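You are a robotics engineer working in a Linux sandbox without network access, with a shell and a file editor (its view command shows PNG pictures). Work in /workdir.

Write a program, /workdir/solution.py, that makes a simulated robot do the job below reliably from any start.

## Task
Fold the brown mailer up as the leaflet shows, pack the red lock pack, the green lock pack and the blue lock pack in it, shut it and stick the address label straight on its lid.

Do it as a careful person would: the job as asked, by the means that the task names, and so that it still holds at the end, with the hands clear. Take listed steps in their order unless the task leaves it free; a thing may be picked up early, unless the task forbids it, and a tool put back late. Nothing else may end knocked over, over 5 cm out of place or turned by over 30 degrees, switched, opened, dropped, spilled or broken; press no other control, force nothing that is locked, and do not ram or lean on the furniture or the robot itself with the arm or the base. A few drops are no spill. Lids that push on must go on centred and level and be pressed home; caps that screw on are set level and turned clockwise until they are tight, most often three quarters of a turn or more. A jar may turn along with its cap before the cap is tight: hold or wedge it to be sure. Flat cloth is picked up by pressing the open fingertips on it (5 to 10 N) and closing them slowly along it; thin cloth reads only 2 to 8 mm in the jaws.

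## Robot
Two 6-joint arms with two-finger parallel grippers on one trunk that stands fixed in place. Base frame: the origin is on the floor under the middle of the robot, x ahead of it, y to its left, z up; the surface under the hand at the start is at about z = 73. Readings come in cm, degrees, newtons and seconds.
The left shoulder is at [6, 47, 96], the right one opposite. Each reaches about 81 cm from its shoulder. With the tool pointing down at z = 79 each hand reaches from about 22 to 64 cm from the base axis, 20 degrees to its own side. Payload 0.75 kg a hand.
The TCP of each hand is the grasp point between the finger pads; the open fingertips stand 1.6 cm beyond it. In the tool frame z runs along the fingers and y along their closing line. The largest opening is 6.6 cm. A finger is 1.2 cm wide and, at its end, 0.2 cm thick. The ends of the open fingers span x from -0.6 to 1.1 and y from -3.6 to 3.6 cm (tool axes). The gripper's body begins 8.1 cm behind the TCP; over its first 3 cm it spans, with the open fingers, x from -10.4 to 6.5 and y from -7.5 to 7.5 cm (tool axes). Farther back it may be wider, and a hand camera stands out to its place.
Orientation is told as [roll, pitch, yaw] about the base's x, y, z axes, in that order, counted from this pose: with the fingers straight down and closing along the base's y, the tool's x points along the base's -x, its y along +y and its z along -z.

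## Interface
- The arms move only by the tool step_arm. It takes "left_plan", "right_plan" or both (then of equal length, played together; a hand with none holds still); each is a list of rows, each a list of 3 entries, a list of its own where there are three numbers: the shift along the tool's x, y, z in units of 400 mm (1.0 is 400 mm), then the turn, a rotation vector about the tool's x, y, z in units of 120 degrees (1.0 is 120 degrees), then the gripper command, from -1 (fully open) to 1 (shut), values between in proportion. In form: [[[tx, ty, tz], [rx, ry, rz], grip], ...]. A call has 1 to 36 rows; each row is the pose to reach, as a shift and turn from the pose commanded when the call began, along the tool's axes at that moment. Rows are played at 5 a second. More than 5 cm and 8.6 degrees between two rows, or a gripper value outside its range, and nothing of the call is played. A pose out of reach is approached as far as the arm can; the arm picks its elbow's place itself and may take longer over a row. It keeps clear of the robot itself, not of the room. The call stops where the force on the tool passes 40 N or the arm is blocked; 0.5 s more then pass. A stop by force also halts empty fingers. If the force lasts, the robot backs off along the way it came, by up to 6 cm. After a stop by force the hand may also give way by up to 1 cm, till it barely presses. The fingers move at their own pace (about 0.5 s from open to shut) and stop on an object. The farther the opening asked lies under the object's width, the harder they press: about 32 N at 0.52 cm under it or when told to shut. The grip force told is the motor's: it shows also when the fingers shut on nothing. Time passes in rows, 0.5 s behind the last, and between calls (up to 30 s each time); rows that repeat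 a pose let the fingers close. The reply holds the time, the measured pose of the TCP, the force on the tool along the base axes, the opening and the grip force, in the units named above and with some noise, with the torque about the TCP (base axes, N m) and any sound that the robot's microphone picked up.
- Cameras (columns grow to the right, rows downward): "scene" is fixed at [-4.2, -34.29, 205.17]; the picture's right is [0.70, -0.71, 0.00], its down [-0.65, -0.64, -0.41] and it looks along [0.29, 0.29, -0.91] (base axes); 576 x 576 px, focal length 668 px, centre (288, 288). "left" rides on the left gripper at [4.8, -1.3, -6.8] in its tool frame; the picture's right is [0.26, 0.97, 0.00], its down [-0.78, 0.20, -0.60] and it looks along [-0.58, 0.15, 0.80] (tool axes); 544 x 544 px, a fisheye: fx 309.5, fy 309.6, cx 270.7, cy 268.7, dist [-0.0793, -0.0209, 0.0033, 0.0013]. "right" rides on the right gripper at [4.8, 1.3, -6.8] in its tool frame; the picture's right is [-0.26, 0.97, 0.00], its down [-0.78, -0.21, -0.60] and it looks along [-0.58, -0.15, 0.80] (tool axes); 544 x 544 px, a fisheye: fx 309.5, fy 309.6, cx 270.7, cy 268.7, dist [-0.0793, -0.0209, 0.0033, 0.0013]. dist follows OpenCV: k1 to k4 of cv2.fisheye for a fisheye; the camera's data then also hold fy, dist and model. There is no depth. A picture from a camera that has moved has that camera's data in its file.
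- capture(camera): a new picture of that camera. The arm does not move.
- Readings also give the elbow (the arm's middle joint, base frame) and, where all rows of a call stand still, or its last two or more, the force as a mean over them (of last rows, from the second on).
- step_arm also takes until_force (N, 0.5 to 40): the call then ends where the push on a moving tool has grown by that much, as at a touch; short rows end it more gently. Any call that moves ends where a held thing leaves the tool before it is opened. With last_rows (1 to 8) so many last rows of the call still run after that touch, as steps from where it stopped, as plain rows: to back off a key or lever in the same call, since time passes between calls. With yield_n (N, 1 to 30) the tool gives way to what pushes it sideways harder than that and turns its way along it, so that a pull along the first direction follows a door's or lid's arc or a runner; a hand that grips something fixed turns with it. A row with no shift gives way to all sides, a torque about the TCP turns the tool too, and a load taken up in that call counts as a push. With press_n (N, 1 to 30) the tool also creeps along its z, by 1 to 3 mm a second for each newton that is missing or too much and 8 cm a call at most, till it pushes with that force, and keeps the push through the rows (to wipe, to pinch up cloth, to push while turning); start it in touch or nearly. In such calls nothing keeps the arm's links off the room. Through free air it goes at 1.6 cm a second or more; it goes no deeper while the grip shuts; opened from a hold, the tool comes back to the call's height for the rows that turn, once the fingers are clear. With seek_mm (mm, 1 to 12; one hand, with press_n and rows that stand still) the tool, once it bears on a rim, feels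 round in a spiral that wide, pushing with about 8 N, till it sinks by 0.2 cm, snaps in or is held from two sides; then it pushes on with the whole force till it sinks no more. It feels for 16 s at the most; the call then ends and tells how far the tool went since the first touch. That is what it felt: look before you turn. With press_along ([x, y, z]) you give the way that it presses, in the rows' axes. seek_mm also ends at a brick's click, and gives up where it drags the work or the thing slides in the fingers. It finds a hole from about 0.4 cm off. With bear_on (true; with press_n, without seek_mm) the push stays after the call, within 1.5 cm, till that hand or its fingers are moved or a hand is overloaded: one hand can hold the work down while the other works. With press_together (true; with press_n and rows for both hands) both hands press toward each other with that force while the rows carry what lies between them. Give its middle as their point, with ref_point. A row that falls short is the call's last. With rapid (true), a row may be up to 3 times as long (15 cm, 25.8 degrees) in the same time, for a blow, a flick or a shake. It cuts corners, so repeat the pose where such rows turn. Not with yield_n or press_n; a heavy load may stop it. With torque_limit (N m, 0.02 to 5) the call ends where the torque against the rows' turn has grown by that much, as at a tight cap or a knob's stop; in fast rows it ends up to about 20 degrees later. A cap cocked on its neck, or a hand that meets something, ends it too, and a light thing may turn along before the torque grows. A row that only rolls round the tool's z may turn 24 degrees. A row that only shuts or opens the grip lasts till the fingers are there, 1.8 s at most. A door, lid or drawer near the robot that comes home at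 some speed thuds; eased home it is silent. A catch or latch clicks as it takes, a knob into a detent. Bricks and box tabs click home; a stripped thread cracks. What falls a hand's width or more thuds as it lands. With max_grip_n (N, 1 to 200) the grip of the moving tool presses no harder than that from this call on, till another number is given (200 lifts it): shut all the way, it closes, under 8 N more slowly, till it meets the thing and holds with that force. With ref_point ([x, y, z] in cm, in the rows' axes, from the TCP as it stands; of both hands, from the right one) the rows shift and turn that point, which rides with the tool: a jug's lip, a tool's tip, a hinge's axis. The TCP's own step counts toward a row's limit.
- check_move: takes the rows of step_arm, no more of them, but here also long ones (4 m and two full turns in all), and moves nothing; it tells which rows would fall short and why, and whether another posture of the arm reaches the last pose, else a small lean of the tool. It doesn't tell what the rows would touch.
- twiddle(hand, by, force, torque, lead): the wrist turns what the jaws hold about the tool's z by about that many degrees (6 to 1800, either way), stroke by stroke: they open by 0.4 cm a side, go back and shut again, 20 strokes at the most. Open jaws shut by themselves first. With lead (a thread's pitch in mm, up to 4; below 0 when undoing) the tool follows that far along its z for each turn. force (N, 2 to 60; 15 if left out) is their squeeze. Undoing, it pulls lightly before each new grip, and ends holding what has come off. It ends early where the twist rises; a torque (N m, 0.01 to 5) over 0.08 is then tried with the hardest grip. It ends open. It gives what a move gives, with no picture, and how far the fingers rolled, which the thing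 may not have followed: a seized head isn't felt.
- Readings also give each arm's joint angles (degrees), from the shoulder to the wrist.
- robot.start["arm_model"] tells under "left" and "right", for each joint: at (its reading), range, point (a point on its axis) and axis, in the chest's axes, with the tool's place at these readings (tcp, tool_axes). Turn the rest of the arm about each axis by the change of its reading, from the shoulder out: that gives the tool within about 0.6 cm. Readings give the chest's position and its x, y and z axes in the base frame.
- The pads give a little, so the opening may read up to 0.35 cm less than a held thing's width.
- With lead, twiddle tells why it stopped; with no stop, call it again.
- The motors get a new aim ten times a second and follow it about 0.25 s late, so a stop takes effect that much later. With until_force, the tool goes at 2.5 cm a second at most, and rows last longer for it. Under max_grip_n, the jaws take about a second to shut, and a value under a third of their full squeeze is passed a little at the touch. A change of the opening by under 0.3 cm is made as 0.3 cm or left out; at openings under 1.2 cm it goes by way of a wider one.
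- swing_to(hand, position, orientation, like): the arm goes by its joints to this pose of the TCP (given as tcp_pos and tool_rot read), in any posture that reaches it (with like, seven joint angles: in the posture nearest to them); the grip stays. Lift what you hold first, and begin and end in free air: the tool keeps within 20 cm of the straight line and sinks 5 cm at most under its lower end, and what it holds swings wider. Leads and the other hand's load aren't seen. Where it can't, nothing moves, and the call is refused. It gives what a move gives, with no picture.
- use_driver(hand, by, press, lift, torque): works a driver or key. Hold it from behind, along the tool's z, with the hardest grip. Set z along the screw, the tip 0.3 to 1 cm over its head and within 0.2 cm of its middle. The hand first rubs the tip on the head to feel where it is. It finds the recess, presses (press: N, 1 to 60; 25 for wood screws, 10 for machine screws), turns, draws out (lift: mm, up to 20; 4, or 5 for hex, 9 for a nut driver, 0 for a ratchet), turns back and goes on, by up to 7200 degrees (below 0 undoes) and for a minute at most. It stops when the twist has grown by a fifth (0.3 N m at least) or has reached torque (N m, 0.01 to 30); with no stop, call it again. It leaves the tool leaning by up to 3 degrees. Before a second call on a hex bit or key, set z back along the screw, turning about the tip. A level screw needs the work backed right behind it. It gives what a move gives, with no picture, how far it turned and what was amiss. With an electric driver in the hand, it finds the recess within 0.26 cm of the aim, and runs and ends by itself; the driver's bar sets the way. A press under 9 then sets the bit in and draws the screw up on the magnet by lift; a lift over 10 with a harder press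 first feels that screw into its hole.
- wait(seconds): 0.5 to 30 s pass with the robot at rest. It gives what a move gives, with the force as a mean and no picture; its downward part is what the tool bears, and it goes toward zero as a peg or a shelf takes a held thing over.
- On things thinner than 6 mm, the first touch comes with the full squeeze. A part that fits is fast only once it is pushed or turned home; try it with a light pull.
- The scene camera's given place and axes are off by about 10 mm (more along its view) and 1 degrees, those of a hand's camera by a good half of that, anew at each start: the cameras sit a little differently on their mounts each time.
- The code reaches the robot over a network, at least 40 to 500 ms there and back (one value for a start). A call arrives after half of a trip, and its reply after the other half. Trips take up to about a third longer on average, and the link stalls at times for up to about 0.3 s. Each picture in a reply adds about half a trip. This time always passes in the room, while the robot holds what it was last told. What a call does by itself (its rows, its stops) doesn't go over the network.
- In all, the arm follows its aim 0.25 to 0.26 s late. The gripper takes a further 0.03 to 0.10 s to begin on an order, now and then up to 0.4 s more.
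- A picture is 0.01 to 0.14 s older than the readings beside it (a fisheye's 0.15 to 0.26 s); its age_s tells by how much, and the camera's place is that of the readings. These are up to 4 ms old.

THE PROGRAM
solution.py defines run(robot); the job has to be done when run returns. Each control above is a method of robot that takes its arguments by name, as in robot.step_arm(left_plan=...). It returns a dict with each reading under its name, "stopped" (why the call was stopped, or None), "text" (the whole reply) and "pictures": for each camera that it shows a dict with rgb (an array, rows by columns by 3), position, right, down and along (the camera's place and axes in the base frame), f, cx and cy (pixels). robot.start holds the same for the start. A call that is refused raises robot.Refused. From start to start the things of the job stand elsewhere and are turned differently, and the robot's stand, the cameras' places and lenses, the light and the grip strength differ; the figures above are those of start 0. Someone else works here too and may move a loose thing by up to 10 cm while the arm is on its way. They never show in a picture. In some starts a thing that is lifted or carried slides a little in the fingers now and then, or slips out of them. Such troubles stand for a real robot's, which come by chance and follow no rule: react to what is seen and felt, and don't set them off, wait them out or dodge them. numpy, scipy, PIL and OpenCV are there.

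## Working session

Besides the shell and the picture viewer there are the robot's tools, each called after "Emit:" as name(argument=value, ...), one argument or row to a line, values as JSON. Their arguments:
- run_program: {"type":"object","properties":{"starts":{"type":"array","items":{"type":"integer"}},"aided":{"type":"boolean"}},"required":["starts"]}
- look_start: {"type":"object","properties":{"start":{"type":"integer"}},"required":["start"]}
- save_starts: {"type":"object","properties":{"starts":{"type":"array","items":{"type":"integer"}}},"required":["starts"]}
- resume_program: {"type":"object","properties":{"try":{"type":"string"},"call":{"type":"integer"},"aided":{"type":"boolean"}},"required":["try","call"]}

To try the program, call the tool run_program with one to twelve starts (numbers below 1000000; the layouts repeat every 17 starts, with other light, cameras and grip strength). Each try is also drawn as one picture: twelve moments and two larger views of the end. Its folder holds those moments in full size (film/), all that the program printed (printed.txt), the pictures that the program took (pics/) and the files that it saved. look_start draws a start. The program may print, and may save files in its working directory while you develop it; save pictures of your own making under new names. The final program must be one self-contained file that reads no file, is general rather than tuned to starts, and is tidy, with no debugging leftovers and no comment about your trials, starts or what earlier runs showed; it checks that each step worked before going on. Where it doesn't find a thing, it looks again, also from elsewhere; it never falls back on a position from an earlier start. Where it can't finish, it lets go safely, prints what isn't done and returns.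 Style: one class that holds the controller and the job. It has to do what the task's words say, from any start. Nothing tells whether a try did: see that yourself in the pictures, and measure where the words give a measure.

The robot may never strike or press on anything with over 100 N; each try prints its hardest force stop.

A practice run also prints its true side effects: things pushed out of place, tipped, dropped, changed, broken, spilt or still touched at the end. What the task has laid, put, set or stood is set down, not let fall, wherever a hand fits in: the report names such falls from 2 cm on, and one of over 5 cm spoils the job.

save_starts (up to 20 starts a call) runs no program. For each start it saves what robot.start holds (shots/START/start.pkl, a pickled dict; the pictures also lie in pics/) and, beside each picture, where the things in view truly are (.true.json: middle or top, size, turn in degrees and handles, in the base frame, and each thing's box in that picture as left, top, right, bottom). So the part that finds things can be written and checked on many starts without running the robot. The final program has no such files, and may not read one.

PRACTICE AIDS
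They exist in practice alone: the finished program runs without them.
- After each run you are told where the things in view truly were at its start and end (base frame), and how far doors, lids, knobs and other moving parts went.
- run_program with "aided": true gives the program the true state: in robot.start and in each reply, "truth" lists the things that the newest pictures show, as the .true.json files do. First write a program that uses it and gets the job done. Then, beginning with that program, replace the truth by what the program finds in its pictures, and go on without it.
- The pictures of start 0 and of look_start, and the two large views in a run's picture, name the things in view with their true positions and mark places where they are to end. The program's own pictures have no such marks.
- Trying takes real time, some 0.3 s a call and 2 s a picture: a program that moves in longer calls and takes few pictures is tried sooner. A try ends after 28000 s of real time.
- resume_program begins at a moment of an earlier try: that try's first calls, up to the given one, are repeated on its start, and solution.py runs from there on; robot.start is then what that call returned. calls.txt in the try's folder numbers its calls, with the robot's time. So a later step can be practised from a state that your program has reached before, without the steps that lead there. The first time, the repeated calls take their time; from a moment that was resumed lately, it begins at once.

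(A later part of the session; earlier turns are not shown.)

```bash
cd /workdir && cat exp/force.py; for s in 74 69; do echo "######## $s"; awk '/^== fold_left_side/{p=1} /^== fold_right_side/{p=0} p' runs/100_start$s/out.txt | cut -c1-250 | head -75; done
```

```text
RED={0:(24.1,25.1),1:(43.1,15.8),2:(39.2,19.4),3:(32.1,10.9),4:(26.3,26.7),5:(28.0,29.5),6:(33.2,27.2),7:(28.2,18.0),8:(31.5,23.4),9:(32.4,25.9),10:(28.2,17.7),11:(53.2,19.1),12:(29.9,26.5),13:(21.3,22.8),14:(46.1,10.2),15:(26.6,17.4),16:(26.3,25.1)}
OVER=(1,10,6,8)
DROPS={16:{('green',True):7.5},2:{('red',True):4},3:{('blue',True):6},4:{('green',True):2.0},5:{('red',True):15},7:{('red',False):0.5,('blue',True):10.5},
       0:{('red',True):8},9:{('blue',True):-1.5}}
def script(j):
    if not hasattr(j,'layout'):
        c=j.truth['red lock pack']['centre']; j.layout=min(RED,key=lambda k:np.hypot(RED[k][0]-c[0],RED[k][1]-c[1])); say('layout',j.layout)
    plan=dict(DROPS.get(j.layout,{})); plain=MailerJob.set_down
    def set_down(s,colour,grasp,goal,way,width=OPEN):
        key=(colour,bool(s.in_box(goal)))
        if key in plan:
            v=plan.pop(key); y=(inverse(s.box)@goal)[1,3]; share=(22-v)/(22-y) if key[1] else v
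            for place in way[:-1]+[between(way[-2],way[-1],share)]: s.move(left=s.pack_grasp(place,*grasp,0,3.5))
            s.grip('left',5.6); s.grip('left',3.5); say('   DROPPED',colour,v); s.peek('left'); say('   at',s.truth[colour+' lock pack'])
        return plain(s,colour,grasp,goal,way,width)
    type(j).set_down=set_down
    steps=[f for v in j.steps().values() for f in v]; names=[f.__name__ for f in steps]
    try:
        for f in steps[names.index(j.stage)+1 if j.stage in names else 0:]:
            f()
            if f.__name__=='open_sides' and j.layout in OVER:
                for hand in SIDE:
                    if j.roll_up(hand,j.box,(-0.8,22.55),6.25,47,squeeze=7,pitch=-6,spin=180,gap=0.45): j.fold[hand+' inner']=27
                    j.park(hand); j.look({hand+' inner':8})
            j.mark(f.__name__)
            if f.__name__==STOP: break
    except Failed as e:
        say('FailedError',e); j.peek('scene','left','right'); j.withdraw()
    j.peek('scene','left','right')
STOP=None
######## 74
== fold_left_side @282 t=617.9 15:39
   edges 276 332
  look67 [32.8 11.8] -0.2 err [ 0.1 -0.4 -0.2] lid -31/-30 Rinner 29/None Rfront ear -19/-19 Rback ear -47/None
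   ?289 {'r platform': 3.5}
   ?290 {'r platform': 3.1}
  pic69 : Lfront ear 90, Louter 90, Linner 98, Rfront ear 153, Ltop 82, Lback ear 90, front 90, Rtop 1, back 88 | box 32.7 12.4 73.2 0.0 tilt 0
   ?295 {'r reach': 0.2}
  pic71 : Lfront ear 90, Louter 90, Linner 99, Rback ear 144, Ltop 82, Lback ear 90, Rfront ear 84, back 88, Rwing 1 | box 32.9 12.4 73.3 1.0 tilt 0
   ?298 {'r reach': 0.5}
   edges 306 339
  look72 [32.9 11.9] -0.2 err [ 0.2 -0.5 -0.2] Rfront ear 87/84 Rback ear 79/None lid -30/-30 Rinner 29/None
== fold_right_ears @301 t=657.7 15:41
  [6.9 6.7] r tip [-0.49  6.92  6.97] miss [ 0.28 -0.03  0.25] F [ -6. -13.   6.] w 6.57
  pic73 : Lfront ear 90, Louter 90, Linner 99, Rinner 57, Ltop 81, Rtop 42, Lback ear 90, Router 90, Rfront ear 90, Rback ear 90 | box 33.0 12.6 73.3 1.0 tilt 1
  [6.7 6.7] r tip [-0.6   6.46  7.17] miss [0.19 0.18 0.45] F [ 6. 11. -2.] w 0.29
  [5.8 6.7] r tip [-0.71  5.8   6.79] miss [0.09 0.06 0.09] F [ -8. -20.   4.] w 0.3
  [5.6 6.7] r tip [-0.77  5.46  6.85] miss [0.04 0.14 0.14] F [ 9. 23.  0.] w 6.59
  [5.3 4.8] r tip [-0.71  5.24  4.86] miss [0.08 0.08 0.06] F [ -7. -15.   4.] w 4.56
  pic74 : Lfront ear 90, Rtop 46, Rinner 79, Louter 90, Linner 99, Router 89, Ltop 81, Rfront ear 90, Rback ear 90, Lback ear 90 | box 32.8 12.4 73.3 1.0 tilt 1
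  [7.3 1.3] r tip [-0.88  7.04  1.34] miss [-0.08  0.19  0.04] F [1. 4. 4.] w 2.74
  [9.  1.6] r tip [-0.99  8.95  1.2 ] miss [-0.2  0.  -0.4] F [ 7. 18. -6.] w 0.82
  pic75 : Lfront ear 90, Router 90, Rinner 122, Louter 90, Linner 99, Rfront ear 90, Rtop 57, Ltop 81, Rback ear 90, Lback ear 90 | box 32.6 12.2 73.4 0.0 tilt 1
  latch 7 r tip [-1.14  9.18  0.35] miss [-0.34 -0.16 -0.55] F [-2. -2. 10.] w 0.91
  pic76 : Lfront ear 90, Router 90, Rinner 120, Louter 90, Linner 99, Rfront ear 90, Ltop 81, Rback ear 90, Rtop 60, Lback ear 90 | box 32.5 11.9 73.3 0.0 tilt 1
  latch 10 r tip [-0.82  9.1   0.83] miss [-0.02 -0.09 -0.07] F [-2. -3. 14.] w 0.89
  pic77 : Router 90, Lfront ear 90, Rinner 119, Louter 90, Linner 99, Rfront ear 90, Rback ear 90, Ltop 81, Rtop 60, Lback ear 90 | box 32.5 12.0 73.3 0.0 tilt 1
  latch 13 r tip [-0.69  9.09  1.35] miss [ 0.1  -0.08  0.45] F [ -6. -12.  20.] w 0.89
  pic78 : Router 90, Rinner 119, Lfront ear 90, Louter 90, Linner 99, Rfront ear 90, Rtop 60, Rback ear 90, Ltop 81, Lback ear 90 | box 32.5 12.1 73.4 -1.0 tilt 1
  latch 16 r tip [-0.46  8.88  1.55] miss [0.33 0.12 0.64] F [-3. -8. 19.] w 0.86
  pic79 : Router 90, Rinner 119, Lfront ear 90, Louter 90, Linner 99, Rfront ear 90, Rtop 61, Rback ear 90, Ltop 81, Lback ear 90 | box 32.7 12.3 73.3 -1.0 tilt 1
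  latch 16 r tip [-0.5   8.89  1.42] miss [0.28 0.11 0.52] F [ -5. -12.  20.] w 0.87
  pic80 : Router 90, Rinner 119, Lfront ear 90, Louter 90, Linner 99, Rfront ear 90, Rtop 61, Rback ear 90, Ltop 82, Lback ear 90 | box 32.7 12.2 73.3 -1.0 tilt 1
   side right clicks 0 [0.69 0.87 0.55]
   edges 238 283
  look81 [33.  12.2] -0.7 err [ 0.4  0.1 -0.7] lid -29/-30 Router 54/None Rtop 40/None Rinner 67/None back 89/88
  [9.5 5.6] r tip [-0.63  9.64  5.45] miss [ 0.16 -0.17 -0.18] F [ 6. 10. -6.] w 2.09
  pic82 : Rtop 39, Lfront ear 90, Louter 90, Linner 99, Rinner 92, Router 87, Ltop 81, Rfront ear 89, Lback ear 90, Rback ear 89 | box 32.9 12.5 73.6 1.0 tilt 1
  [9.5 4.3] r tip [-0.5   9.53  4.46] miss [ 0.29 -0.02  0.16] F [ -5. -12.   3.] w 2.03
  pic83 : Rtop 47, Lfront ear 90, Louter 90, Linner 100, Rinner 104, Router 90, Rfront ear 90, Ltop 80, Rback ear 90, Lback ear 90 | box 32.8 12.5 73.3 0.0 tilt 1
  [7.3 1.3] r tip [-0.77  7.07  1.37] miss [0.03 0.15 0.06] F [0. 4. 4.] w 2.75
  [9.  1.6] r tip [-0.71  9.07  1.24] miss [ 0.08 -0.1  -0.36] F [ 7. 18. -7.] w 0.84
  pic84 : Router 90, Lfront ear 90, Rinner 122, Louter 90, Linner 100, Rfront ear 90, Rtop 58, Ltop 80, Rback ear 90, Lback ear 90 | box 32.7 12.4 73.4 0.0 tilt 1
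  latch 7 r tip [-0.86  9.3   0.46] miss [-0.06 -0.27 -0.44] F [-4. -8. 11.] w 0.91
  pic85 : Lfront ear 90, Router 90, Rinner 119, Louter 90, Linner 100, Rfront ear 90, Ltop 80, Rback ear 90, Rtop 60, Lback ear 90 | box 32.6 12.1 73.3 0.0 tilt 1
  latch 10 r tip [-0.77  9.32  1.04] miss [ 0.03 -0.3   0.14] F [ -6. -13.  18.] w 0.87
  pic86 : Router 90, Lfront ear 90, Rinner 119, Louter 90, Linner 100, Rfront ear 90, Rback ear 90, Rtop 60, Ltop 80, Lback ear 90 | box 32.5 12.1 73.3 -1.0 tilt 1
  latch 13 r tip [-0.58  9.2   1.29] miss [ 0.2  -0.19  0.39] F [ -5. -10.  19.] w 0.87
  pic87 : Router 90, Rinner 119, Lfront ear 90, Louter 90, Linner 100, Rfront ear 90, Rtop 60, Rback ear 90, Ltop 80, Lback ear 90 | box 32.6 12.2 73.3 -1.0 tilt 1
  latch 16 r tip [-0.49  9.15  1.25] miss [ 0.29 -0.14  0.35] F [-5. -7. 18.] w 0.86
  pic88 : Router 90, Rinner 119, Lfront ear 90, Louter 90, Linner 100, Rfront ear 90, Rtop 61, Rback ear 90, Ltop 80, Lback ear 90 | box 32.7 12.3 73.3 -1.0 tilt 1
  latch 16 r tip [-0.49  9.16  1.25] miss [ 0.29 -0.15  0.35] F [-4. -9. 19.] w 0.86
  pic89 : Router 90, Rinner 119, Lfront ear 90, Louter 90, Linner 100, Rfront ear 90, Rtop 61, Rback ear 90, Ltop 81, Lback ear 90 | box 32.6 12.3 73.3 -1.0 tilt 1
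   side right clicks 0 [0.72 0.91 0.86]
   edges 248 281
  look90 [32.9 12.2] -0.8 err [ 0.3  0.1 -0.8] lid -29/-30 Router 54/None Rtop 39/None Rinner 67/None back 89/89
  [9.5 5.6] r tip [-0.73  9.59  5.36] miss [ 0.07 -0.13 -0.28] F [ 8.  9. -7.] w 2.09
  pic91 : Rtop 40, Lfront ear 90, Louter 90, Linner 100, Rinner 89, Router 88, Ltop 80, Rfront ear 89, Lback ear 90, Rback ear 89 | box 32.8 12.5 73.5 0.0 tilt 0
  [9.5 4.3] r tip [-0.56  9.57  4.44] miss [ 0.23 -0.04  0.14] F [ -6. -13.   4.] w 2.05
  pic92 : Rtop 47, Lfront ear 90, Louter 90, Linner 100, Rinner 104, Router 90, Rfront ear 90, Ltop 80, Rback ear 90, Lback ear 90 | box 32.8 12.5 73.3 0.0 tilt 1
  [7.3 1.3] r tip [-0.81  7.18  1.38] miss [-0.01  0.07  0.08] F [2. 4. 4.] w 2.72
  [9.  1.6] r tip [-0.78  9.07  1.34] miss [ 0.02 -0.1  -0.26] F [ 8. 19. -7.] w 0.84
  pic93 : Router 90, Lfront ear 90, Rinner 121, Louter 90, Linner 100, Rfront ear 90, Rtop 58, Ltop 80, Rback ear 90, Lback ear 90 | box 32.7 12.3 73.3 0.0 tilt 1
  latch 7 r tip [-0.84  9.26  0.67] miss [-0.04 -0.23 -0.23] F [ -4. -10.  13.] w 0.91
  pic94 : Lfront ear 90, Router 90, Rinner 119, Louter 90, Linner 100, Rfront ear 90, Ltop 80, Rback ear 90, Rtop 60, Lback ear 90 | box 32.6 12.1 73.3 0.0 tilt 1
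  latch 10 r tip [-0.53  9.12  0.79] miss [ 0.26 -0.11 -0.11] F [-2. -7. 13.] w 0.89
  pic95 : Router 90, Lfront ear 90, Rinner 119, Louter 90, Linner 100, Rfront ear 90, Rback ear 90, Ltop 80, Rtop 61, Lback ear 90 | box 32.7 12.3 73.3 0.0 tilt 1
  latch 13 r tip [-0.42  9.03  1.33] miss [ 0.36 -0.03  0.43] F [-0. -2. 17.] w 0.89
  pic96 : Router 90, Rinner 119, Lfront ear 90, Louter 90, Linner 100, Rfront ear 90, Rtop 61, Rback ear 90, Ltop 80, Lback ear 90 | box 32.7 12.4 73.3 0.0 tilt 1
  latch 16 r tip [-0.49  9.07  1.34] miss [ 0.29 -0.07  0.44] F [-3. -6. 19.] w 0.89
  pic97 : Router 90, Rinner 119, Lfront ear 90, Louter 90, Linner 100, Rfront ear 90, Rtop 61, Rback ear 90, Ltop 80, Lback ear 90 | box 32.7 12.3 73.3 0.0 tilt 1
  latch 16 r tip [-0.33  9.02  1.47] miss [ 0.46 -0.02  0.57] F [-3. -9. 18.] w 0.87
  pic98 : Router 90, Rinner 119, Lfront ear 90, Louter 90, Linner 100, Rfront ear 90, Rtop 60, Rback ear 90, Ltop 80, Lback ear 90 | box 32.7 12.4 73.3 0.0 tilt 1
   side right clicks 0 [0.67 0.88 0.85]
   edges 239 280
  look99 [32.9 12.2] -0.6 err [ 0.3  0.1 -0.6] lid -29/-30 Router 54/None Rtop 35/None Rinner 68/None back 89/89
######## 69
== fold_left_side @292 t=630.3 15:40
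   edges 375 408
  look69 [35.7  9.9] -0.5 err [ 0.  -0.1 -0.5] lid -34/-32 Rinner 22/None Rfront ear -25/-24 Rback ear -46/None
   ?300 {'r platform': 1.2}
   ?301 {'r platform': 0.7}
  pic71 : Lfront ear 90, Louter 90, Linner 100, Rfront ear 153, Ltop 80, Lback ear 90, front 90, Rtop 1, back 88 | box 35.7 10.4 73.2 0.0 tilt 0
   ?306 {'r reach': 0.1}
  pic73 : Lfront ear 90, Louter 90, Linner 101, Ltop 80, Lback ear 90, Rback ear -40, back 88, Rfront ear 84 | box 35.6 10.3 73.2 0.0 tilt 0
   ?309 {'r reach': 0.4}
   edges 344 388
  look74 [35.8 10.1] -0.1 err [ 0.2 -0.1 -0.1] Rfront ear 82/84 Rback ear -41/None lid -33/-32 Rinner 22/None
   ?313 {'r reach': 0.2}
  pic76 : Lfront ear 90, Louter 90, Linner 101, Rback ear 144, Ltop 80, Lback ear 90, Rfront ear 84, back 89 | box 36.0 10.4 73.3 1.0 tilt 0
   ?316 {'r reach': 0.4}
   edges 337 373
  look77 [35.9 10.1] 0.4 err [ 0.1 -0.2 -0.6] Rfront ear 83/84 Rback ear 80/None lid -32/-32 Rinner 22/None
== fold_right_ears @319 t=686.5 15:42
  [6.9 6.7] r tip [-0.13  7.16  7.06] miss [ 0.65 -0.26  0.36] F [ -6. -13.   6.] w 6.59
  pic78 : Lfront ear 90, Louter 90, Linner 102, Rinner 42, Ltop 79, Rtop 49, Lback ear 90, Router 90, Rfront ear 90, Rback ear 90 | box 36.3 10.7 73.3 2.0 tilt 1
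  [6.7 6.7] r tip [-0.43  6.56  7.29] miss [0.35 0.09 0.57] F [ 5.  8. -2.] w 0.31
  [5.8 6.7] r tip [-0.56  5.71  6.9 ] miss [0.23 0.12 0.19] F [ -8. -18.   2.] w 0.35
  [5.6 6.7] r tip [-0.55  5.56  6.97] miss [0.24 0.05 0.27] F [ 9. 21. -1.] w 6.59
  [5.3 4.8] r tip [-0.59  5.27  4.93] miss [0.2  0.05 0.12] F [ -8. -13.   3.] w 4.56
  pic79 : Lfront ear 90, Rtop 78, Louter 90, Linner 102, Rinner 45, Router 90, Ltop 79, Rfront ear 90, Rback ear 90, Lback ear 90 | box 35.9 10.4 73.3 1.0 tilt 1
  [7.3 1.3] r tip [-0.85  6.61  1.76] miss [-0.05  0.58  0.43] F [1. 8. 6.] w 2.77
  [9.  1.6] r tip [-0.54  8.73  1.9 ] miss [0.24 0.2  0.29] F [ 7. 13. -4.] w 0.82
  pic80 : Rinner 109, Router 90, Lfront ear 90, Louter 90, Linner 102, Rfront ear 90, Rtop 71, Ltop 79, Rback ear 90, Lback ear 90 | box 36.0 10.4 73.3 1.0 tilt 1
   !333 [716.6] heard: click, click
  latch 7 r tip [-0.77  8.96  1.76] miss [0.02 0.06 0.86] F [ -9. -14.  23.] w 0.9
  pic81 : Rinner 100, Router 90, Lfront ear 90, Louter 90, Linner 101, Rfront ear 90, Rtop 80, Ltop 79, Rback ear 90, Lback ear 90 | box 35.7 10.1 73.3 0.0 tilt 1
   side right clicks 2 [0.88 0.73 0.46]
   edges 247 281
  look82 [35.9 10. ] 0.1 err [ 0.1 -0.2  0.1] lid -32/-32
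   edges 599 671
  look84 [32.1  1.2] 0.7 err [-0.1 -0.  -0.3] lid -33/None
```

```bash
cd /workdir && cat src/40_packs.py src/25_things.py
```

```text
    # ------------------------------------------------------------------ handling the packs

    def pack_grasp(self, pack, yaw, pitch, height=0.0, width=OPEN):
        return self.tip('left', [0, 0, 0.85 + height], [0, pitch, yaw], width, place=pack)

    def choose_grasp(self, pack, goals):
        """The grasp (yaw, pitch) and the first of the goals that the left hand reaches with it."""
        def cost(place, yaw, pitch):
            pose = self.pack_grasp(place, yaw, pitch)[0]
            x, y, z = carry(pose, np.concatenate(self.hand_blocks(OPEN))).T
            leaflet = np.minimum(x - 60 - 0.3 * (z - TABLE), min(27, place[1, 3]) - y).max()
            along, across, ahead = carry(inverse(lid), np.stack([x, y, z], 1)).T
            behind = np.min([along - 12, 30 - along, 14 - np.abs(across), 0.5 - ahead], 0).max()
            return self.strain('left', pose) + 0.3 * max(0, leaflet) + 0.3 * max(0, behind)

        lid = self.panel_poses(self.box, self.fold)[NAMES.index('lid')]
        grasps = [(yaw, pitch) for pitch in (0, 12, -12, 25, -25, 35, -35) for yaw in (0, 180)]
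        costs = {grasp: cost(pack, *grasp) + abs(grasp[1]) / 200 for grasp in grasps}
        options = []
        for goal in goals:
            for grasp in sorted(grasps, key=costs.get)[:6]:
                options.append((costs[grasp] + cost(goal, *grasp), grasp, goal))
                if options[-1][0] < 0.3:
                    return options[-1][1:]
        return min(options, key=lambda option: option[0])[1:]

    def in_box(self, place):
        """Whether a place is between the walls of the folded box."""
        return self.fold['right outer'] > 80 and (np.abs((inverse(self.box) @ place)[:2, 3]) < [5.9, 9.3]).all()

    def rake(self, colour, way, hand, flat=True):
        """Slide a pack under the shut fingertips of a hand that is turned like this. One that is not flat is felt for."""
        def at(point, force=(0, 0, 0)):
            return frame(hand[:3, :3], point - hand[:3, :3] @ [0.25, 0, 1.6]), 0.0, np.array(force, float)

        top = self.packs[colour][:3, 3] + PACK[2] * UP
        self.go(left=[at(top + z * UP) for z in (9, 1 if flat else 6)])
        if not flat:
            self.move(left=at(top - 0.5 * UP), pace=0.5, touching=True, until_force=8)
            top[2] = carry(self.tool('left'), [0.25, 0, 1.6])[2]
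        say('   rake',colour,top,way,flat)
        self.move(left=[at(top), at(top, -8 * UP), at(top + way, 3 * unit(way) - 8 * UP)], pace=1.0, touching=True)
        self.unhold('left', (TABLE + 11 - top[2]) * UP)
        self.packs[colour] = frame(None, way) @ self.packs[colour]

    def draw_out(self, colour):
        """Slide a pack that the jaws cannot get at toward the middle of the arm's reach."""
        top = self.packs[colour][:3, 3] + (PACK[2] - TABLE) * UP
        hands = [self.tip('left', top, [0, ahead, spin], place=FLOOR)[0] for spin in (0, 90) for ahead in (-15, 15, -25, 25, -35, 35)]
        self.rake(colour, 6.5 * np.array([np.sign(42 - top[0]), 0, 0]), min(hands, key=lambda hand: round(self.strain('left', hand), 1)))
        self.find_packs([colour])

    def set_right(self, colour, grasp, goal, flat):
        """Rake a fallen pack flat and free: toward its goal if it is in the box, else away from the nearest other one."""
        pack = self.packs[colour]
        nearest = min((place for name, place in self.packs.items() if name != colour), key=lambda place: apart(place, pack)[0])
        way = (goal - pack if self.in_box(pack) else pack - nearest)[:3, 3] * [1, 1, 0]
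        self.rake(colour, way if flat else 3.5 * unit(way), self.pack_grasp(pack, *grasp)[0], flat)

    def pick(self, colour, goals):
        """Take up a pack so that it can be set on one of the goals; gives the grasp and that goal."""
        for attempt in range(12):
            before = self.packs[colour]
            grasp, goal = self.choose_grasp(before, goals)
            if not self.in_box(before) and self.strain('left', self.pack_grasp(before, *grasp)[0]) > 0.6:
                self.draw_out(colour)
                continue
            self.move(left=self.pack_grasp(before, *grasp, 8), pace=4.0, rest=2)
            view = self.picture('left')
            sight = self.see_pack(view, colour)
            pack = sight[0] if sight else self.glimpse(view, colour)
            say('   pick',colour,sight and round(sight[1]),None if pack is None else (pack[:3,3],round(heading(pack))),grasp)
            if pack is None:
                self.find_packs([colour])
                continue
            pack = self.packs[colour] = pack if pack[:3, 0] @ before[:3, 0] > 0 else pack @ frame(turn([0, 0, 180]))
            if np.max(np.divide(apart(pack, before), [1.9, 15])) > 1:
                continue
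            inside = self.in_box(pack)
            if not sight or inside and attempt < 8 and np.hypot(*(goal - pack)[:2, 3]) > 1.5:
                self.set_right(colour, grasp, goal, bool(sight))
                continue
            width = 5.7 if inside else OPEN
            self.go(left=self.pack_grasp(pack, *grasp, 2.2, width))
            self.move(left=self.pack_grasp(pack, *grasp, 0, width), pace=1.5)
            self.grip('left', 3.5)
            if self.holds_pack() and self.move(left=self.pack_grasp(pack, *grasp, 3, 3.5), touching=True):
                return grasp, goal
            self.grip('left', width)
            self.rise('left', 7)
        raise Failed(f'the {colour} pack could not be picked up')

    def holds_pack(self):
        return abs(self.now['left_width'] - PACK[1]) < 0.6

    def set_down(self, colour, grasp, goal, way, width=OPEN):
        """Carry the held pack by way of some places, lower it on its goal and let go; whether it was held till then."""
        def go_to(place, height, within):
            for _ in range(2):
                if not self.holds_pack() or self.go(left=self.pack_grasp(place, *grasp, height, 3.5), within=within, resume=0):
                    return

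        for place in way:
            go_to(place, 0, 1.5)
        go_to(goal, 2.6, 0.25)
        if self.holds_pack():
            self.move(left=self.pack_grasp(goal, *grasp, -0.1, 3.5), pace=1.0, touching=True, resume=0)
        done = self.holds_pack()
        last = self.tool('left') @ inverse(self.pack_grasp(frame(), *grasp)[0])
        self.packs[colour] = goal if done else on_table(*last[:2, 3], heading(last))
        self.grip('left', width)
        self.rise('left', 7 if done else max(1, TABLE + 11 - last[2, 3]))
        return done

    def find_packs(self, colours=COLOURS):
        """Look over the table with the left hand till these packs have been seen."""
        missing = list(colours)
        for point, angles in (([38, 20, 20], [0, 10, 0]), ([50, 18, 18], [0, 15, 0]), ([30, 24, 16], [0, 0, 0]),
                              ([44, 24, 20], [10, -3, 70]), ([36, 4, 24], [10, 10, 0])):
            self.move(left=self.tip('left', point, angles, OPEN, place=FLOOR), pace=4.0, rest=2)
            seen = self.see_packs([self.picture('left')], missing)
            missing = [colour for colour in missing if colour not in seen]
            if not missing:
                return
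        raise Failed(f'the {missing[0]} pack was not found')

    def clearance(self, place, zones, colour):
        """The gap between a pack at this place and the zones, and the room that it and its grasp have to spare beside the other packs."""
        rim = carry(place, [[x, y, 0] for x in np.linspace(-3.6, 3.6, 7) for y in np.linspace(-2.4, 2.4, 5)])
        fingers = carry(place, [[x, y, 0] for x in (-1.2, 1.2) for y in (-4.0, 4.0)])
        others = [carry(pack, corners(PACK)) for name, pack in self.packs.items() if name != colour]
        return (min(outside(zone, rim).min() for zone in zones),
                min(min(outside(other, rim).min() - 1.5, outside(other, fingers).min() - 0.4) for other in others))

    def parking_spots(self, colour, zones, ahead=np.arange(55.8, 24, -2.0)):
        """Places for a pack outside the zones: this far ahead, from the table's left edge on, or else on another pack."""
        places = (on_table(x, y, 0) for x in ahead for y in np.arange(self.leftmost, 0, -0.5))
        spots = list(islice((place for place in places if min(self.clearance(place, zones, colour)) > 0.1), 4))
        piles = [frame(None, PACK[2] * UP) @ pack for name, pack in self.packs.items()
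                 if name != colour and self.clearance(pack, zones, name)[0] > -0.5 and self.covered(name) in (None, colour)]
        piles.sort(key=lambda pile: 10 * pile[2, 3] - pile[1, 3] + 5 * max(0, pile[0, 3] - 58))
        return [spot @ frame(turn([0, 0, yaw])) for spot in spots or piles[:1] for yaw in (0, 180)]

    def covered(self, colour):
        """The pack that lies on this one, if any."""
        gaps = {name: pack[:3, 3] - self.packs[colour][:3, 3] for name, pack in self.packs.items()}
        return next((name for name, gap in gaps.items() if gap[2] > 1 and np.hypot(*gap[:2]) < 5), None)

    def put_aside(self, colour, spots):
        """Carry a pack, well above the others, to one of these places."""
        for _ in range(3 if spots else 0):
            grasp, goal = self.pick(colour, spots)
            height = max(pack[2, 3] for pack in self.packs.values()) + PACK[2] + 3.5
            way = [frame(None, (height - place[2, 3]) * UP) @ place for place in (self.packs[colour], goal)]
            if self.set_down(colour, grasp, goal, way):
                return
        raise Failed(f'the {colour} pack could not be put aside')

    def make_room(self, zones, later=()):
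        """Carry the packs out of these zones, to places that the later zones spare too.

        Packs that lie badly on the far side, where they all go, are lined up first, and no pile is left higher than need be.
        """
        def crowds(colour, areas):
            return self.clearance(self.packs[colour], areas, colour)[0] < -0.5

        def free_ground(colour):
            return [spot[1, 3] for spot in self.parking_spots(colour, all_zones) if spot[2, 3] < TABLE + 1]

        def blocks(colour):
            x, y, _ = carry(self.packs[colour], corners(PACK)).min(0)
            return 42 < x < 58.5 and (crowds(colour, all_zones) or y + 3.6 < max(free_ground(colour), default=y))

        all_zones = [*zones, *later]
        for _ in range(8):
            urgent = [colour for colour in COLOURS
                      if crowds(colour, zones) or self.packs[colour][2, 3] > TABLE + 3 and free_ground(colour)]
            if not urgent:
                return
            colours = [colour for colour in COLOURS[::-1] if (colour in urgent or blocks(colour)) and not self.covered(colour)]
            spots = {colour: self.parking_spots(colour, all_zones) for colour in colours or urgent}
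            colour = max(spots, key=lambda name: (len(spots[name]) > 0, max(44, self.packs[name][0, 3])))
            self.put_aside(colour, spots[colour] or self.parking_spots(colour, zones))
        raise Failed('the packs could not be put aside')

    def work_zones(self):
        """What the blank and the hands sweep while it is folded."""
        return [np.array([[x, y] for x in xs for y in (-40, self.line + reach)])
                for xs, reach in (((10, 51.5), 24.5), ((22, 50.5), 33), ((10, 58), 9))]

    def pack_in(self, colour, point):
        """Carry a pack round the open lid and set it on this point in the box; one that falls is taken up again."""
        def beside(x, height):
            return self.box @ frame(turn([-15, 0, 0]), [x, 22, height]) @ frame(spot[:3, :3])

        def over(place, height):
            return frame(None, (TABLE + height - place[2, 3]) * UP) @ place

        for _ in range(5):
            box = self.box
            past = np.clip((inverse(box) @ self.packs[colour])[0, 3] - 6, 0, 19)
            self.move(left=[self.tip('left', [x, 23, 11], [15, -10, 0], OPEN) for x in (0, past)], pace=4.0)
            cover = self.covered(colour)
            if cover:
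                self.put_aside(cover, self.parking_spots(cover, [carry(box, corners([90, 33, 0]))], (30, 48, 39)))
            grasp, goal = self.pick(colour, [box @ frame(turn([0, 0, yaw]), point) for yaw in (0, 180)])
            spot = inverse(box) @ goal
            self.look()
            self.box = box if self.near(box, 0.8, 2.5) else self.box
            goal = self.box @ spot
            way = [beside(past, 7), beside(0, 7), beside(0, 8.5), over(goal, 8.5)]
            if not self.set_down(colour, grasp, goal, [over(goal, 4.5)] if self.in_box(self.packs[colour]) else way, 5.6):
                continue
            self.play([{'left': (self.sent['left'], OPEN)}] * 2)
            sight = self.see_pack(self.picture('left'), colour, point[2])
            say('  in', None if sight is None else ((inverse(self.box) @ sight[0])[:3, 3], heading(inverse(self.box) @ sight[0])))
            self.move(left=[self.pack_grasp(place, *grasp, 1) for place in way[:1:-1]], pace=4.0)
            if sight and (np.abs(carry(inverse(self.box) @ sight[0], corners(PACK))[:, :2] - [1, 0]) < [5.4, 6.8]).all():
                self.packs[colour] = sight[0]
                return
        raise Failed(f'the {colour} pack could not be put in the box')

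    # ------------------------------------------------------------------ packs and label in pictures

    @staticmethod
    def patches(view, colour):
        """The pixels of each patch that has a pack's colour; the thin rim round its print shows that only faintly."""
        warm, red = view['warm'], view['red']
        strength = np.minimum(*{'red': (red / 0.7, warm / 0.7), 'green': (-red / 0.4, (warm - red) / 0.1),
                                'blue': (-warm / 0.55, (red - warm) / 0.25)}[colour])
        strength = strength * (view['hidden'] < 0.5) * (view['light'] > 2.6)
        strong, faint = strength > 1, (strength > 0.4) & (view['light'] > 4.0)
        faint &= ~binary_dilation(strong, iterations=3)
        count, parts = cv2.connectedComponents(binary_dilation(strong | faint, iterations=3).astype(np.uint8))
        return [np.argwhere((parts == part) & (strong | faint))[:, ::-1]
                for part in np.flatnonzero(np.bincount(parts[strong], minlength=count) > 60)]

    def on_level(self, view, pixels, height):
        """The points that these pixels show, if they lie this high over the table."""
        eye, rays = view['pose'][:3, 3], self.rays(view, pixels)
        return eye + rays * ((TABLE + height - eye[2]) / np.minimum(rays[..., 2:], -1e-3))

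    def expected(self, colour, point):
        """Whether a point is near where this pack was last known to be."""
        return colour in self.packs and np.hypot(*self.packs[colour][:2, 3] - point[:2]) < 9

    def glimpse(self, view, colour):
        """Roughly where a pack is that shows near its last place, however it lies, or None."""
        spreads = [self.on_level(view, pixels, 3.0) for pixels in sorted(self.patches(view, colour), key=len) if len(pixels) > 300]
        middles = [(points.min(0) + points.max(0)) / 2 for points in spreads]
        middles = [middle for middle in middles if self.expected(colour, middle)]
        return on_table(*middles[-1][:2], heading(self.packs[colour])) if middles else None

    def see_pack(self, view, colour, level=None):
        """A pack's pose from its outline and how well that is seen, or None; it may lie on another pack."""
        others, sights = [pack for name, pack in self.packs.items() if name != colour], []
        for pixels in self.patches(view, colour):
            x, y, _ = self.on_level(view, pixels, PACK[2]).mean(0)
            tops = [pack[2, 3] + PACK[2] - TABLE for pack in others if np.hypot(*pack[:2, 3] - [x, y]) < 8]
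            if 14 < x < 72 and -28 < y < 44:
                for height in [0.0, *tops] if level is None else [level]:
                    pose, score = self.fit_pack(view, pixels, height, self.expected(colour, [x, y]))
                    gaps = [pack[:3, 3] - pose[:3, 3] for pack in others]
                    clash = any(abs(gap[2]) < 1 and np.hypot(*gap[:2]) < 4.2 for gap in gaps)
                    borne = height < 1 or any(gap[2] < -1 and np.hypot(*gap[:2]) < 3.5 for gap in gaps)
                    sights.append((pose, score * (1 if borne and not clash else 0.5)))
        return max((sight for sight in sights if sight[1] > 0), key=lambda sight: sight[1], default=None)

    def fit_pack(self, view, pixels, level, expected):
        """The pack that fits a patch best, and a score that is 0 unless its outline shows and, if it is not expected, its print."""
        def filled(points):
            hull = cv2.convexHull(np.round(points * 8).astype(np.int32))
            return cv2.fillConvexPoly(np.zeros(view['hidden'].shape, np.uint8), hull, 1, shift=3)

        def pose(x):
            return frame(turn([0, 0, x[2]]), [x[0], x[1], TABLE + level])

        def outline(x):
            return self.project(view, carry(pose(x), corners(PACK)))

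        seen, clear = filled(pixels), view['hidden'] < 0.5
        rim = np.argwhere(seen > cv2.erode(seen, np.ones((3, 3), np.uint8)))[::2, ::-1]
        free = self.sample(cv2.dilate(view['hidden'], np.ones((7, 7), np.uint8)), rim) < 0.5
        middle = self.on_level(view, rim, level + 1.5).mean(0)

        def misses(x):
            miss = outside(outline(x), rim)
            return np.r_[np.where(free, miss, np.maximum(miss, 0)), 0.3 * (x[:2] - middle[:2])]

        x = min((least_squares(misses, [*middle[:2], yaw], loss='soft_l1', x_scale=[1, 1, 15], max_nfev=20)
                 for yaw in (0, 60, 120)), key=lambda fit: fit.cost).x
        model, top = filled(outline(x)), filled(outline(x)[1::2]) & clear
        overlap = (seen & model)[clear].sum() / max(1, (seen | model)[clear].sum())
        shown = model[clear].sum() / max(1, model.sum())
        white = np.hypot(view['warm'] + 0.1, view['red'] + 0.04) < 0.3
        white &= view['light'] > np.median(self.sample(view['light'], pixels)) + 0.3
        likely = 1.0 if (white & top).sum() > 0.12 * top.sum() else 0.5 * expected
        return pose(x), (overlap > 0.78 and shown > 0.6) * likely * (overlap * shown) ** 3 * np.sqrt(seen.sum())

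    def see_packs(self, views, colours=COLOURS):
        """Note the best sighting of each pack in these views; gives the colours that were seen."""
        seen = []
        for colour in colours:
            sights = [sight for sight in (self.see_pack(view, colour) for view in views) if sight]
            if sights:
                self.packs[colour] = max(sights, key=lambda sight: sight[1])[0]
                seen.append(colour)
        return seen

    def spot_label(self, view):
        """Roughly where a view shows the white label on the dark top of its feeder, or None."""
        xs, ys = np.arange(10, 70, 0.25), np.arange(-62, -12, 0.25)
        grid = np.stack(np.meshgrid(xs, ys, TABLE + FEEDER[2], indexing='ij'), -1)[:, :, 0]
        pixels = self.project(view, grid)
        light = np.where(self.sample(view['hidden'], pixels, 1) > 0.5, np.nan, self.sample(view['light'], pixels))
        light = light.astype(np.float32)
        sides = [[(x, s * 2.6, x, s * 4.2) for x in np.linspace(-1, 4, 6)] for s in (1, -1)]
        sides += [[(4.0, y, x, y) for y in (-2.2, 0, 2.2) for x in (5.5, 8)],
                  [(x, y, 5.5, y) for x in (-4.1, -1.5) for y in (-2.6, 0, 2.6)]]
        best, most = None, 0.45
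        for yaw in range(-75, 76, 5):
            def at(x, y):
                a, b = np.round(4 * turn([0, 0, yaw])[:2, :2] @ [x, y]).astype(int) + 40
                return light[a:a + len(xs) - 80, b:b + len(ys) - 80]

            score = np.min([np.mean([np.minimum(at(*p[:2]) - at(*p[2:]), 1.5) for p in side], 0) for side in sides], 0)
            score = gaussian_filter(np.nan_to_num(score), 1)
            if score.max() > most:
                a, b = np.unravel_index(score.argmax(), score.shape)
                best, most = frame(turn([0, 0, yaw]), grid[a + 40, b + 40]), score.max()
        return best

    def fit_label(self, view, pose, spread):
        """Fit the label's pose to its edges (spread: how unsure its turn and shift are); None if they don't show."""
        ends = LABEL / 2 * [[1, 1, 0], [-1, 1, 0], [-1, -1, 0], [1, -1, 0], [1, 1, 0]]
        rim = np.concatenate([np.linspace(a, b, 17)[1:-1] for a, b in zip(ends, ends[1:])])
        outward = np.repeat([[0, 1, 0], [-1, 0, 0], [0, -1, 0], [1, 0, 0]], 15, 0)
        unprinted = cv2.morphologyEx(view['light'], cv2.MORPH_CLOSE, np.ones((9, 9), np.uint8))
        white = np.where(view['hidden'] > 0.5, np.nan, unprinted - 0.7 * view['card'])

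        def moved(x):
            return pose @ frame(turn(x[:3] * spread[:3]), x[3:] * spread[3:])

        def contrast(x):
            points = carry(moved(x), rim + np.array([-0.8, -0.35, 0.35])[:, None, None] * outward)
            deep, inner, outer = self.sample(white, self.project(view, points), np.nan)
            return np.nansum(np.clip(np.minimum(deep, inner) - outer, -0.3, 0.3))

        def misses(x):
            miss = ((self.project(view, carry(moved(x), rim)) - edge) * normal).sum(1)
            return np.r_[miss * found / scale, x]

        spread, shifts = np.array(spread, float), np.linspace(-2, 2, 13)
        x = max((np.array([0, 0, yaw, a, b, 0]) for yaw in np.linspace(-2, 2, 7) for a in shifts for b in shifts), key=contrast)
        for reach in (12, 8, 5, 3):
            pixels, ahead, beside = (self.project(view, carry(moved(x), rim + 0.1 * step))
                                     for step in (0, np.cross(UP, outward), outward))
            normal = unit(ahead - pixels)[:, ::-1] * [1, -1]
            normal *= np.sign(((beside - pixels) * normal).sum(1))[:, None]
            steps = np.arange(-reach - 3, reach + 3.1, 0.5)
            line = self.sample(white, pixels[:, None] + steps[:, None] * normal[:, None], np.nan)
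            drop = np.nan_to_num(np.minimum(line[:, :-12] - line[:, 12:], line[:, 3:-9] - line[:, 9:-3]))
            drop *= line[:, :-12] > np.percentile(np.nan_to_num(line[:, 0]), 75) - 0.45
            best = (drop * (1 - 0.4 * (steps[6:-6] / reach) ** 2)).argmax(1)
            edge, found = pixels + steps[6:-6][best][:, None] * normal, drop[np.arange(len(rim)), best] > 0.08
            scale = max(1.0, reach / 4)
            x = least_squares(misses, x, loss='cauchy').x
        good = (found & (np.abs(misses(x)[:-6]) < 1.5)).reshape(4, 15).sum(1)
        return moved(x) if good.sum() >= 22 and min(good[0], good[2], max(good[1], good[3])) >= 4 else None
```

```bash
cd /workdir && for s in 70 77 71 72 68; do echo "######## $s"; awk '/^== fold_right_side/{p=1} /^== pack/{p=0} p' runs/100_start$s/out.txt | cut -c1-260 | head -42; done
```

```text
######## 70
== fold_right_side @318 t=714.5 15:43
   pick red 102 (array([55.75, 14.77, 73.  ]), 0) (180, 0)
   edges 252 291
  look79 [32.5  0.9] 0.2 err [ 0.  -0.3  0.2]
   DROPPED red 4
  pic80 : Ltop 83, Linner 96, Louter 90, Lback ear 90, lid -32, Lfront ear 90, back 89, Lwing 14, front 90, Rtop 80 | box 32.5 1.2 73.1 0.0 tilt 0
   at {'name': 'red lock pack', 'centre': [33.4, 5.2, 74.3], 'size': [4.8, 7.2, 2.0], 'yaw': -90.0, 'tilt': 0, 'foot_top_z': [73.3, 75.3]}
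   pick red 90 (array([33.3 ,  5.29, 73.  ]), -179) (180, 0)
   rake red [33.3   5.29 75.  ] [-0.16 -6.62  0.  ] True
   pick red 90 (array([33.71, -1.27, 73.  ]), 1) (180, 0)
   edges 220 292
  look83 [33.  -4.7] 0.9 err [ 0.1 -0.2 -0.1]
   ?352 {'l reach': 6.5}
   ?353 {'l reach': 6.5}
   ?354 {'l reach': 6.5}
   ?355 {'l reach': 6.5}
   ?356 {'l reach': 7.6}
   ?358 {'l reach': 1.7}
  in (array([ 1.73, -4.24,  0.3 ]), np.float64(1.4890483525010525))
   ?361 {'l reach': 1.8}
   pick green 101 (array([55.67, 28.67, 73.  ]), 0) (180, 0)
   edges 294 352
  look86 [32.9 -4.8] 1.0 err [ 0.  -0.3  0. ]
  in (array([0.61, 3.28, 0.3 ]), np.float64(-179.97683338925978))
   pick blue 104 (array([55.51, 21.81, 73.  ]), 180) (180, 0)
   edges 265 351
  look89 [33.  -4.9] 1.0 err [ 0.1 -0.3  0. ]
  in (array([0.61, 0.35, 2.3 ]), np.float64(-179.9193351361653))
   edges 544 702
  look92 [32.9 -4.7] 1.2 err [ 0.  -0.1  0.2] lid -33/-32
######## 77
== fold_right_side @435 t=995.2 15:49
   pick red 94 (array([55.82, 18.62, 73.  ]), 0) (0, 0)
   edges 242 280
  look96 [31.9  0.8] 0.4 err [-0.2 -0.7  0.4]
  in (array([ 0.8 , -2.51,  0.3 ]), np.float64(179.75244331934744))
   pick green 57 (array([49.96, 25.3 , 73.  ]), 3) (0, 0)
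   pick green 72 (array([50.99, 25.63, 73.  ]), 8) (180, 0)
   edges 245 281
  look100 [31.9  0.7] 0.4 err [-0.2 -0.7  0.4]
  in (array([0.93, 3.01, 0.3 ]), np.float64(-3.55777568061075))
   pick blue 105 (array([56.92, 24.95, 73.  ]), -176) (0, 0)
   edges 246 295
  look103 [31.9  0.6] 0.4 err [-0.2 -0.7  0.4]
   DROPPED blue -1.5
  pic104 : Rtop 81, lid -30, back 89, front 89, Rinner 99, Router 90, Rback ear 90, Rfront ear 90, Ltop 84 | box 32.1 1.3 73.1 0.0 tilt 0
   at {'name': 'blue lock pack', 'centre': [32.5, -0.2, 76.3], 'size': [4.8, 7.2, 2.0], 'yaw': -90.0, 'tilt': 0, 'foot_top_z': [75.3, 77.3]}
   pick blue 112 (array([32.35, -0.52, 75.3 ]), -180) (180, 12)
   pick blue 99 (array([32.36, -0.54, 75.3 ]), -180) (180, 12)
   rake blue [32.36 -0.54 77.3 ] [0.22 1.84 0.  ] True
   pick blue 100 (array([32.58,  1.18, 75.3 ]), -180) (180, 12)
   edges 203 259
  look108 [32.1  2.4] 0.4 err [-0.2 -0.6  0.4]
  in (array([0.71, 0.41, 2.3 ]), np.float64(-179.65404073048342))
   edges 523 663
  look111 [32.1  2.6] 0.4 err [-0.2 -0.4  0.4] lid -30/-30
######## 71
== fold_right_side @332 t=828.8 15:45
   pick red 92 (array([55.72, 20.11, 75.  ]), 1) (180, 0)
   edges 273 295
  look81 [32.3  0.8] 0.4 err [ 0.2 -0.7  0.4]
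  in (array([ 0.84, -2.31,  0.3 ]), np.float64(-179.67486647419142))
   pick green 105 (array([55.85, 13.12, 73.  ]), 180) (0, -35)
   edges 253 285
  look84 [32.3  0.7] 0.4 err [ 0.2 -0.8  0.4]
   ?360 {'l reach': 0.9}
  in (array([1.23, 2.84, 0.3 ]), np.float64(-2.0288474886602588))
   pick blue 98 (array([55.62, 20.3 , 73.  ]), -178) (180, 0)
   edges 241 296
  look87 [32.4  0.8] -0.2 err [ 0.2 -0.6  0.8]
   DROPPED blue 6
  pic88 : Ltop 83, Linner 97, Louter 90, Lback ear 90, Lwing 14, Lfront ear 90, lid -33, back 89, front 89 | box 32.2 1.4 73.1 -1.0 tilt 0
   at {'name': 'blue lock pack', 'centre': [33.3, 7.2, 76.2], 'size': [4.8, 7.2, 2.0], 'yaw': 91.0, 'tilt': 18, 'foot_top_z': [74.5, 78.0]}
   pick blue 106 (array([32.87,  6.94, 75.3 ]), -179) (180, 0)
   pick blue 93 (array([32.91,  6.95, 75.3 ]), 1) (180, 0)
   rake blue [32.91  6.95 77.3 ] [-0.04 -5.62  0.  ] True
   pick blue 99 (array([32.83,  1.36, 75.3 ]), -179) (180, 0)
   pick blue 63 (array([32.69,  3.09, 75.3 ]), 1) (180, 0)
   rake blue [32.69  3.09 77.3 ] [ 0.18 -1.75  0.  ] True
   pick blue 74 (array([32.6 ,  1.08, 75.3 ]), 0) (180, 0)
   pick blue 68 (array([32.83,  2.33, 75.3 ]), 179) (180, 0)
   pick blue 66 (array([32.59,  3.35, 75.3 ]), -177) (180, 0)
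   rake blue [32.59  3.35 77.3 ] [ 0.28 -2.02  0.  ] True
   pick blue 66 (array([32.64,  2.39, 75.3 ]), -176) (180, 0)
   pick blue 48 (array([32.67,  3.29, 75.3 ]), 10) (180, 0)
   pick blue 48 (array([32.49,  4.24, 75.3 ]), 12) (180, 0)
   pick blue 48 (array([32.45,  5.06, 75.3 ]), 5) (180, 0)
   pick blue 48 (array([32.38,  5.57, 75.3 ]), 7) (180, 0)
FailedError the blue pack could not be picked up
  pic103 : Ltop 85, lid -34, Linner 94, Louter 90, Lwing 14, Lback ear 90, back 89, Lfront ear 90, front 89, Rtop 83 | box 31.7 2.1 73.1 2.0 tilt 0
  pic106 : Lwing 14, Ltop 85, Rtop 83, Lback ear 90, Louter 90, Linner 94, Router 90, Rinner 96 | box 31.7 2.1 73.1 2.0 tilt 0
end @470 t=1061.6
######## 72
== fold_right_side @310 t=672.1 15:41
   pick red 112 (array([55.52, 13.36, 73.  ]), 0) (0, -35)
   edges 280 295
  look80 [31.6  0.6] 1.1 err [ 0.3  0.1 -0.9]
   ?319 {'l reach': 0.6}
  in (array([ 1.34, -2.58,  0.3 ]), np.float64(1.0400634596743012))
   pick green 106 (array([55.79, 20.23, 73.  ]), -180) (180, 0)
   edges 280 302
  look83 [31.7  0.5] 1.2 err [ 0.4  0.1 -0.8]
   DROPPED green 2.0
  pic84 : Ltop 82, lid -32, back 90, Linner 97, front 90, Louter 90, Lback ear 90, Lfront ear 90, Lwing 9, Rtop 81 | box 31.3 0.4 73.1 2.0 tilt 0
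   at {'name': 'green lock pack', 'centre': [31.9, 3.0, 74.3], 'size': [4.8, 7.2, 2.0], 'yaw': -89.0, 'tilt': 0, 'foot_top_z': [73.3, 75.3]}
   pick green 97 (array([32.41,  3.15, 73.  ]), 0) (180, 0)
   !353 [745.1] stopped in row 2 (left hand): the held thing left the tool; the commanded pose is now the measured one
   edges 237 290
  look86 [31.9  0.2] 1.1 err [ 0.4  0.2 -0.9]
   pick green 49 (array([32.5 ,  2.33, 73.  ]), 0) (180, 0)
   pick green 60 (array([33.13,  1.54, 75.3 ]), -179) (180, 0)
   pick green 58 (array([33.18,  1.26, 75.3 ]), -4) (180, 0)
   rake green [33.18  1.26 77.3 ] [-0.68  2.07 -0.  ] True
   pick green 56 (array([33.21,  1.27, 75.3 ]), -2) (180, 0)
   pick green 56 (array([33.12,  1.4 , 75.3 ]), 1) (180, 0)
   rake green [33.12  1.4  77.3 ] [-0.61  1.93 -0.  ] True
   pick green 54 (array([33.12,  1.57, 75.3 ]), -178) (180, 0)
   rake green [33.12  1.57 77.3 ] [-0.62  1.76 -0.  ] True
   pick green 54 (array([33.13,  1.6 , 75.3 ]), -178) (180, 0)
   rake green [33.13  1.6  77.3 ] [-0.63  1.73 -0.  ] True
   pick green 54 (array([33.19,  1.46, 75.3 ]), 5) (180, 0)
   pick green 57 (array([33.15,  1.29, 75.3 ]), 0) (180, 0)
   pick green 55 (array([33.1 ,  1.43, 75.3 ]), 1) (180, 0)
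   pick green 57 (array([33.18,  1.24, 75.3 ]), 176) (180, 0)
   pick green 55 (array([33.14,  1.17, 75.3 ]), -1) (180, 0)
FailedError the green pack could not be picked up
  pic101 : lid -32, Ltop 82, back 90, front 90, Linner 97, Louter 90, Lback ear 90, Rtop 81, Lwing 9, Rinner 98, Router 90 | box 31.7 -0.6 73.1 2.0 tilt 0
  pic104 : Lwing 9, Rtop 81, Ltop 82, Router 90, Rinner 98, Rback ear 90, Louter 90, Lback ear 90, Linner 97 | box 31.7 -0.6 73.1 2.0 tilt 0
end @432 t=843.6
######## 68
== fold_right_side @302 t=704.4 15:42
   pick red 100 (array([55.9 , 20.43, 73.  ]), 179) (0, 0)
   edges 271 286
  look77 [32.2  1. ] -0.4 err [-0.  -0.  -0.4]
   DROPPED red 8
  pic78 : Ltop 82, Linner 97, Louter 90, Lfront ear 90, Lback ear 90, Lwing 8, lid -32, front 90, back 89 | box 32.3 1.0 73.1 0.0 tilt 0
   at {'name': 'red lock pack', 'centre': [32.5, 5.0, 74.3], 'size': [4.8, 7.2, 2.0], 'yaw': -90.0, 'tilt': 180, 'foot_top_z': [73.3, 75.3]}
   pick red 38 (array([32.36,  5.02, 73.  ]), 1) (0, 0)
   pick red 46 (array([32.58,  5.16, 73.  ]), 0) (180, 12)
   rake red [32.58  5.16 75.  ] [ 0.16 -6.48  0.  ] True
   pick red 43 (array([32.9 , -1.43, 73.  ]), -180) (0, 0)
   edges 262 299
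  look82 [32.6 -4.7] -0.7 err [-0.1  0.1 -0.7]
   ?335 {'l reach': 4.4}
   ?336 {'l reach': 4.7}
   ?337 {'l reach': 4.7}
   ?338 {'l reach': 4.7}
   ?339 {'l reach': 6.2}
   ?341 {'l reach': 0.3}
  in (array([ 1.29, -3.29,  0.3 ]), np.float64(-0.013173062608060972))
   ?344 {'l reach': 0.3}
   pick green 104 (array([55.47, 13.5 , 73.  ]), -180) (0, -25)
   edges 296 334
  look85 [32.5 -4.8] -0.7 err [-0.2  0.  -0.7]
  in (array([1.26, 3.35, 0.3 ]), np.float64(-0.6544164367494373))
   pick blue 99 (array([55.54, 27.56, 73.  ]), 180) (180, 0)
   edges 300 345
  look88 [32.5 -4.6] -1.2 err [-0.1 -0.  -0.2]
  in (array([0.81, 0.36, 2.3 ]), np.float64(-0.1955734741855288))
   edges 587 721
  look91 [32.5 -4.5] -1.1 err [-0.1  0.1 -0.1] lid -32/-32
```

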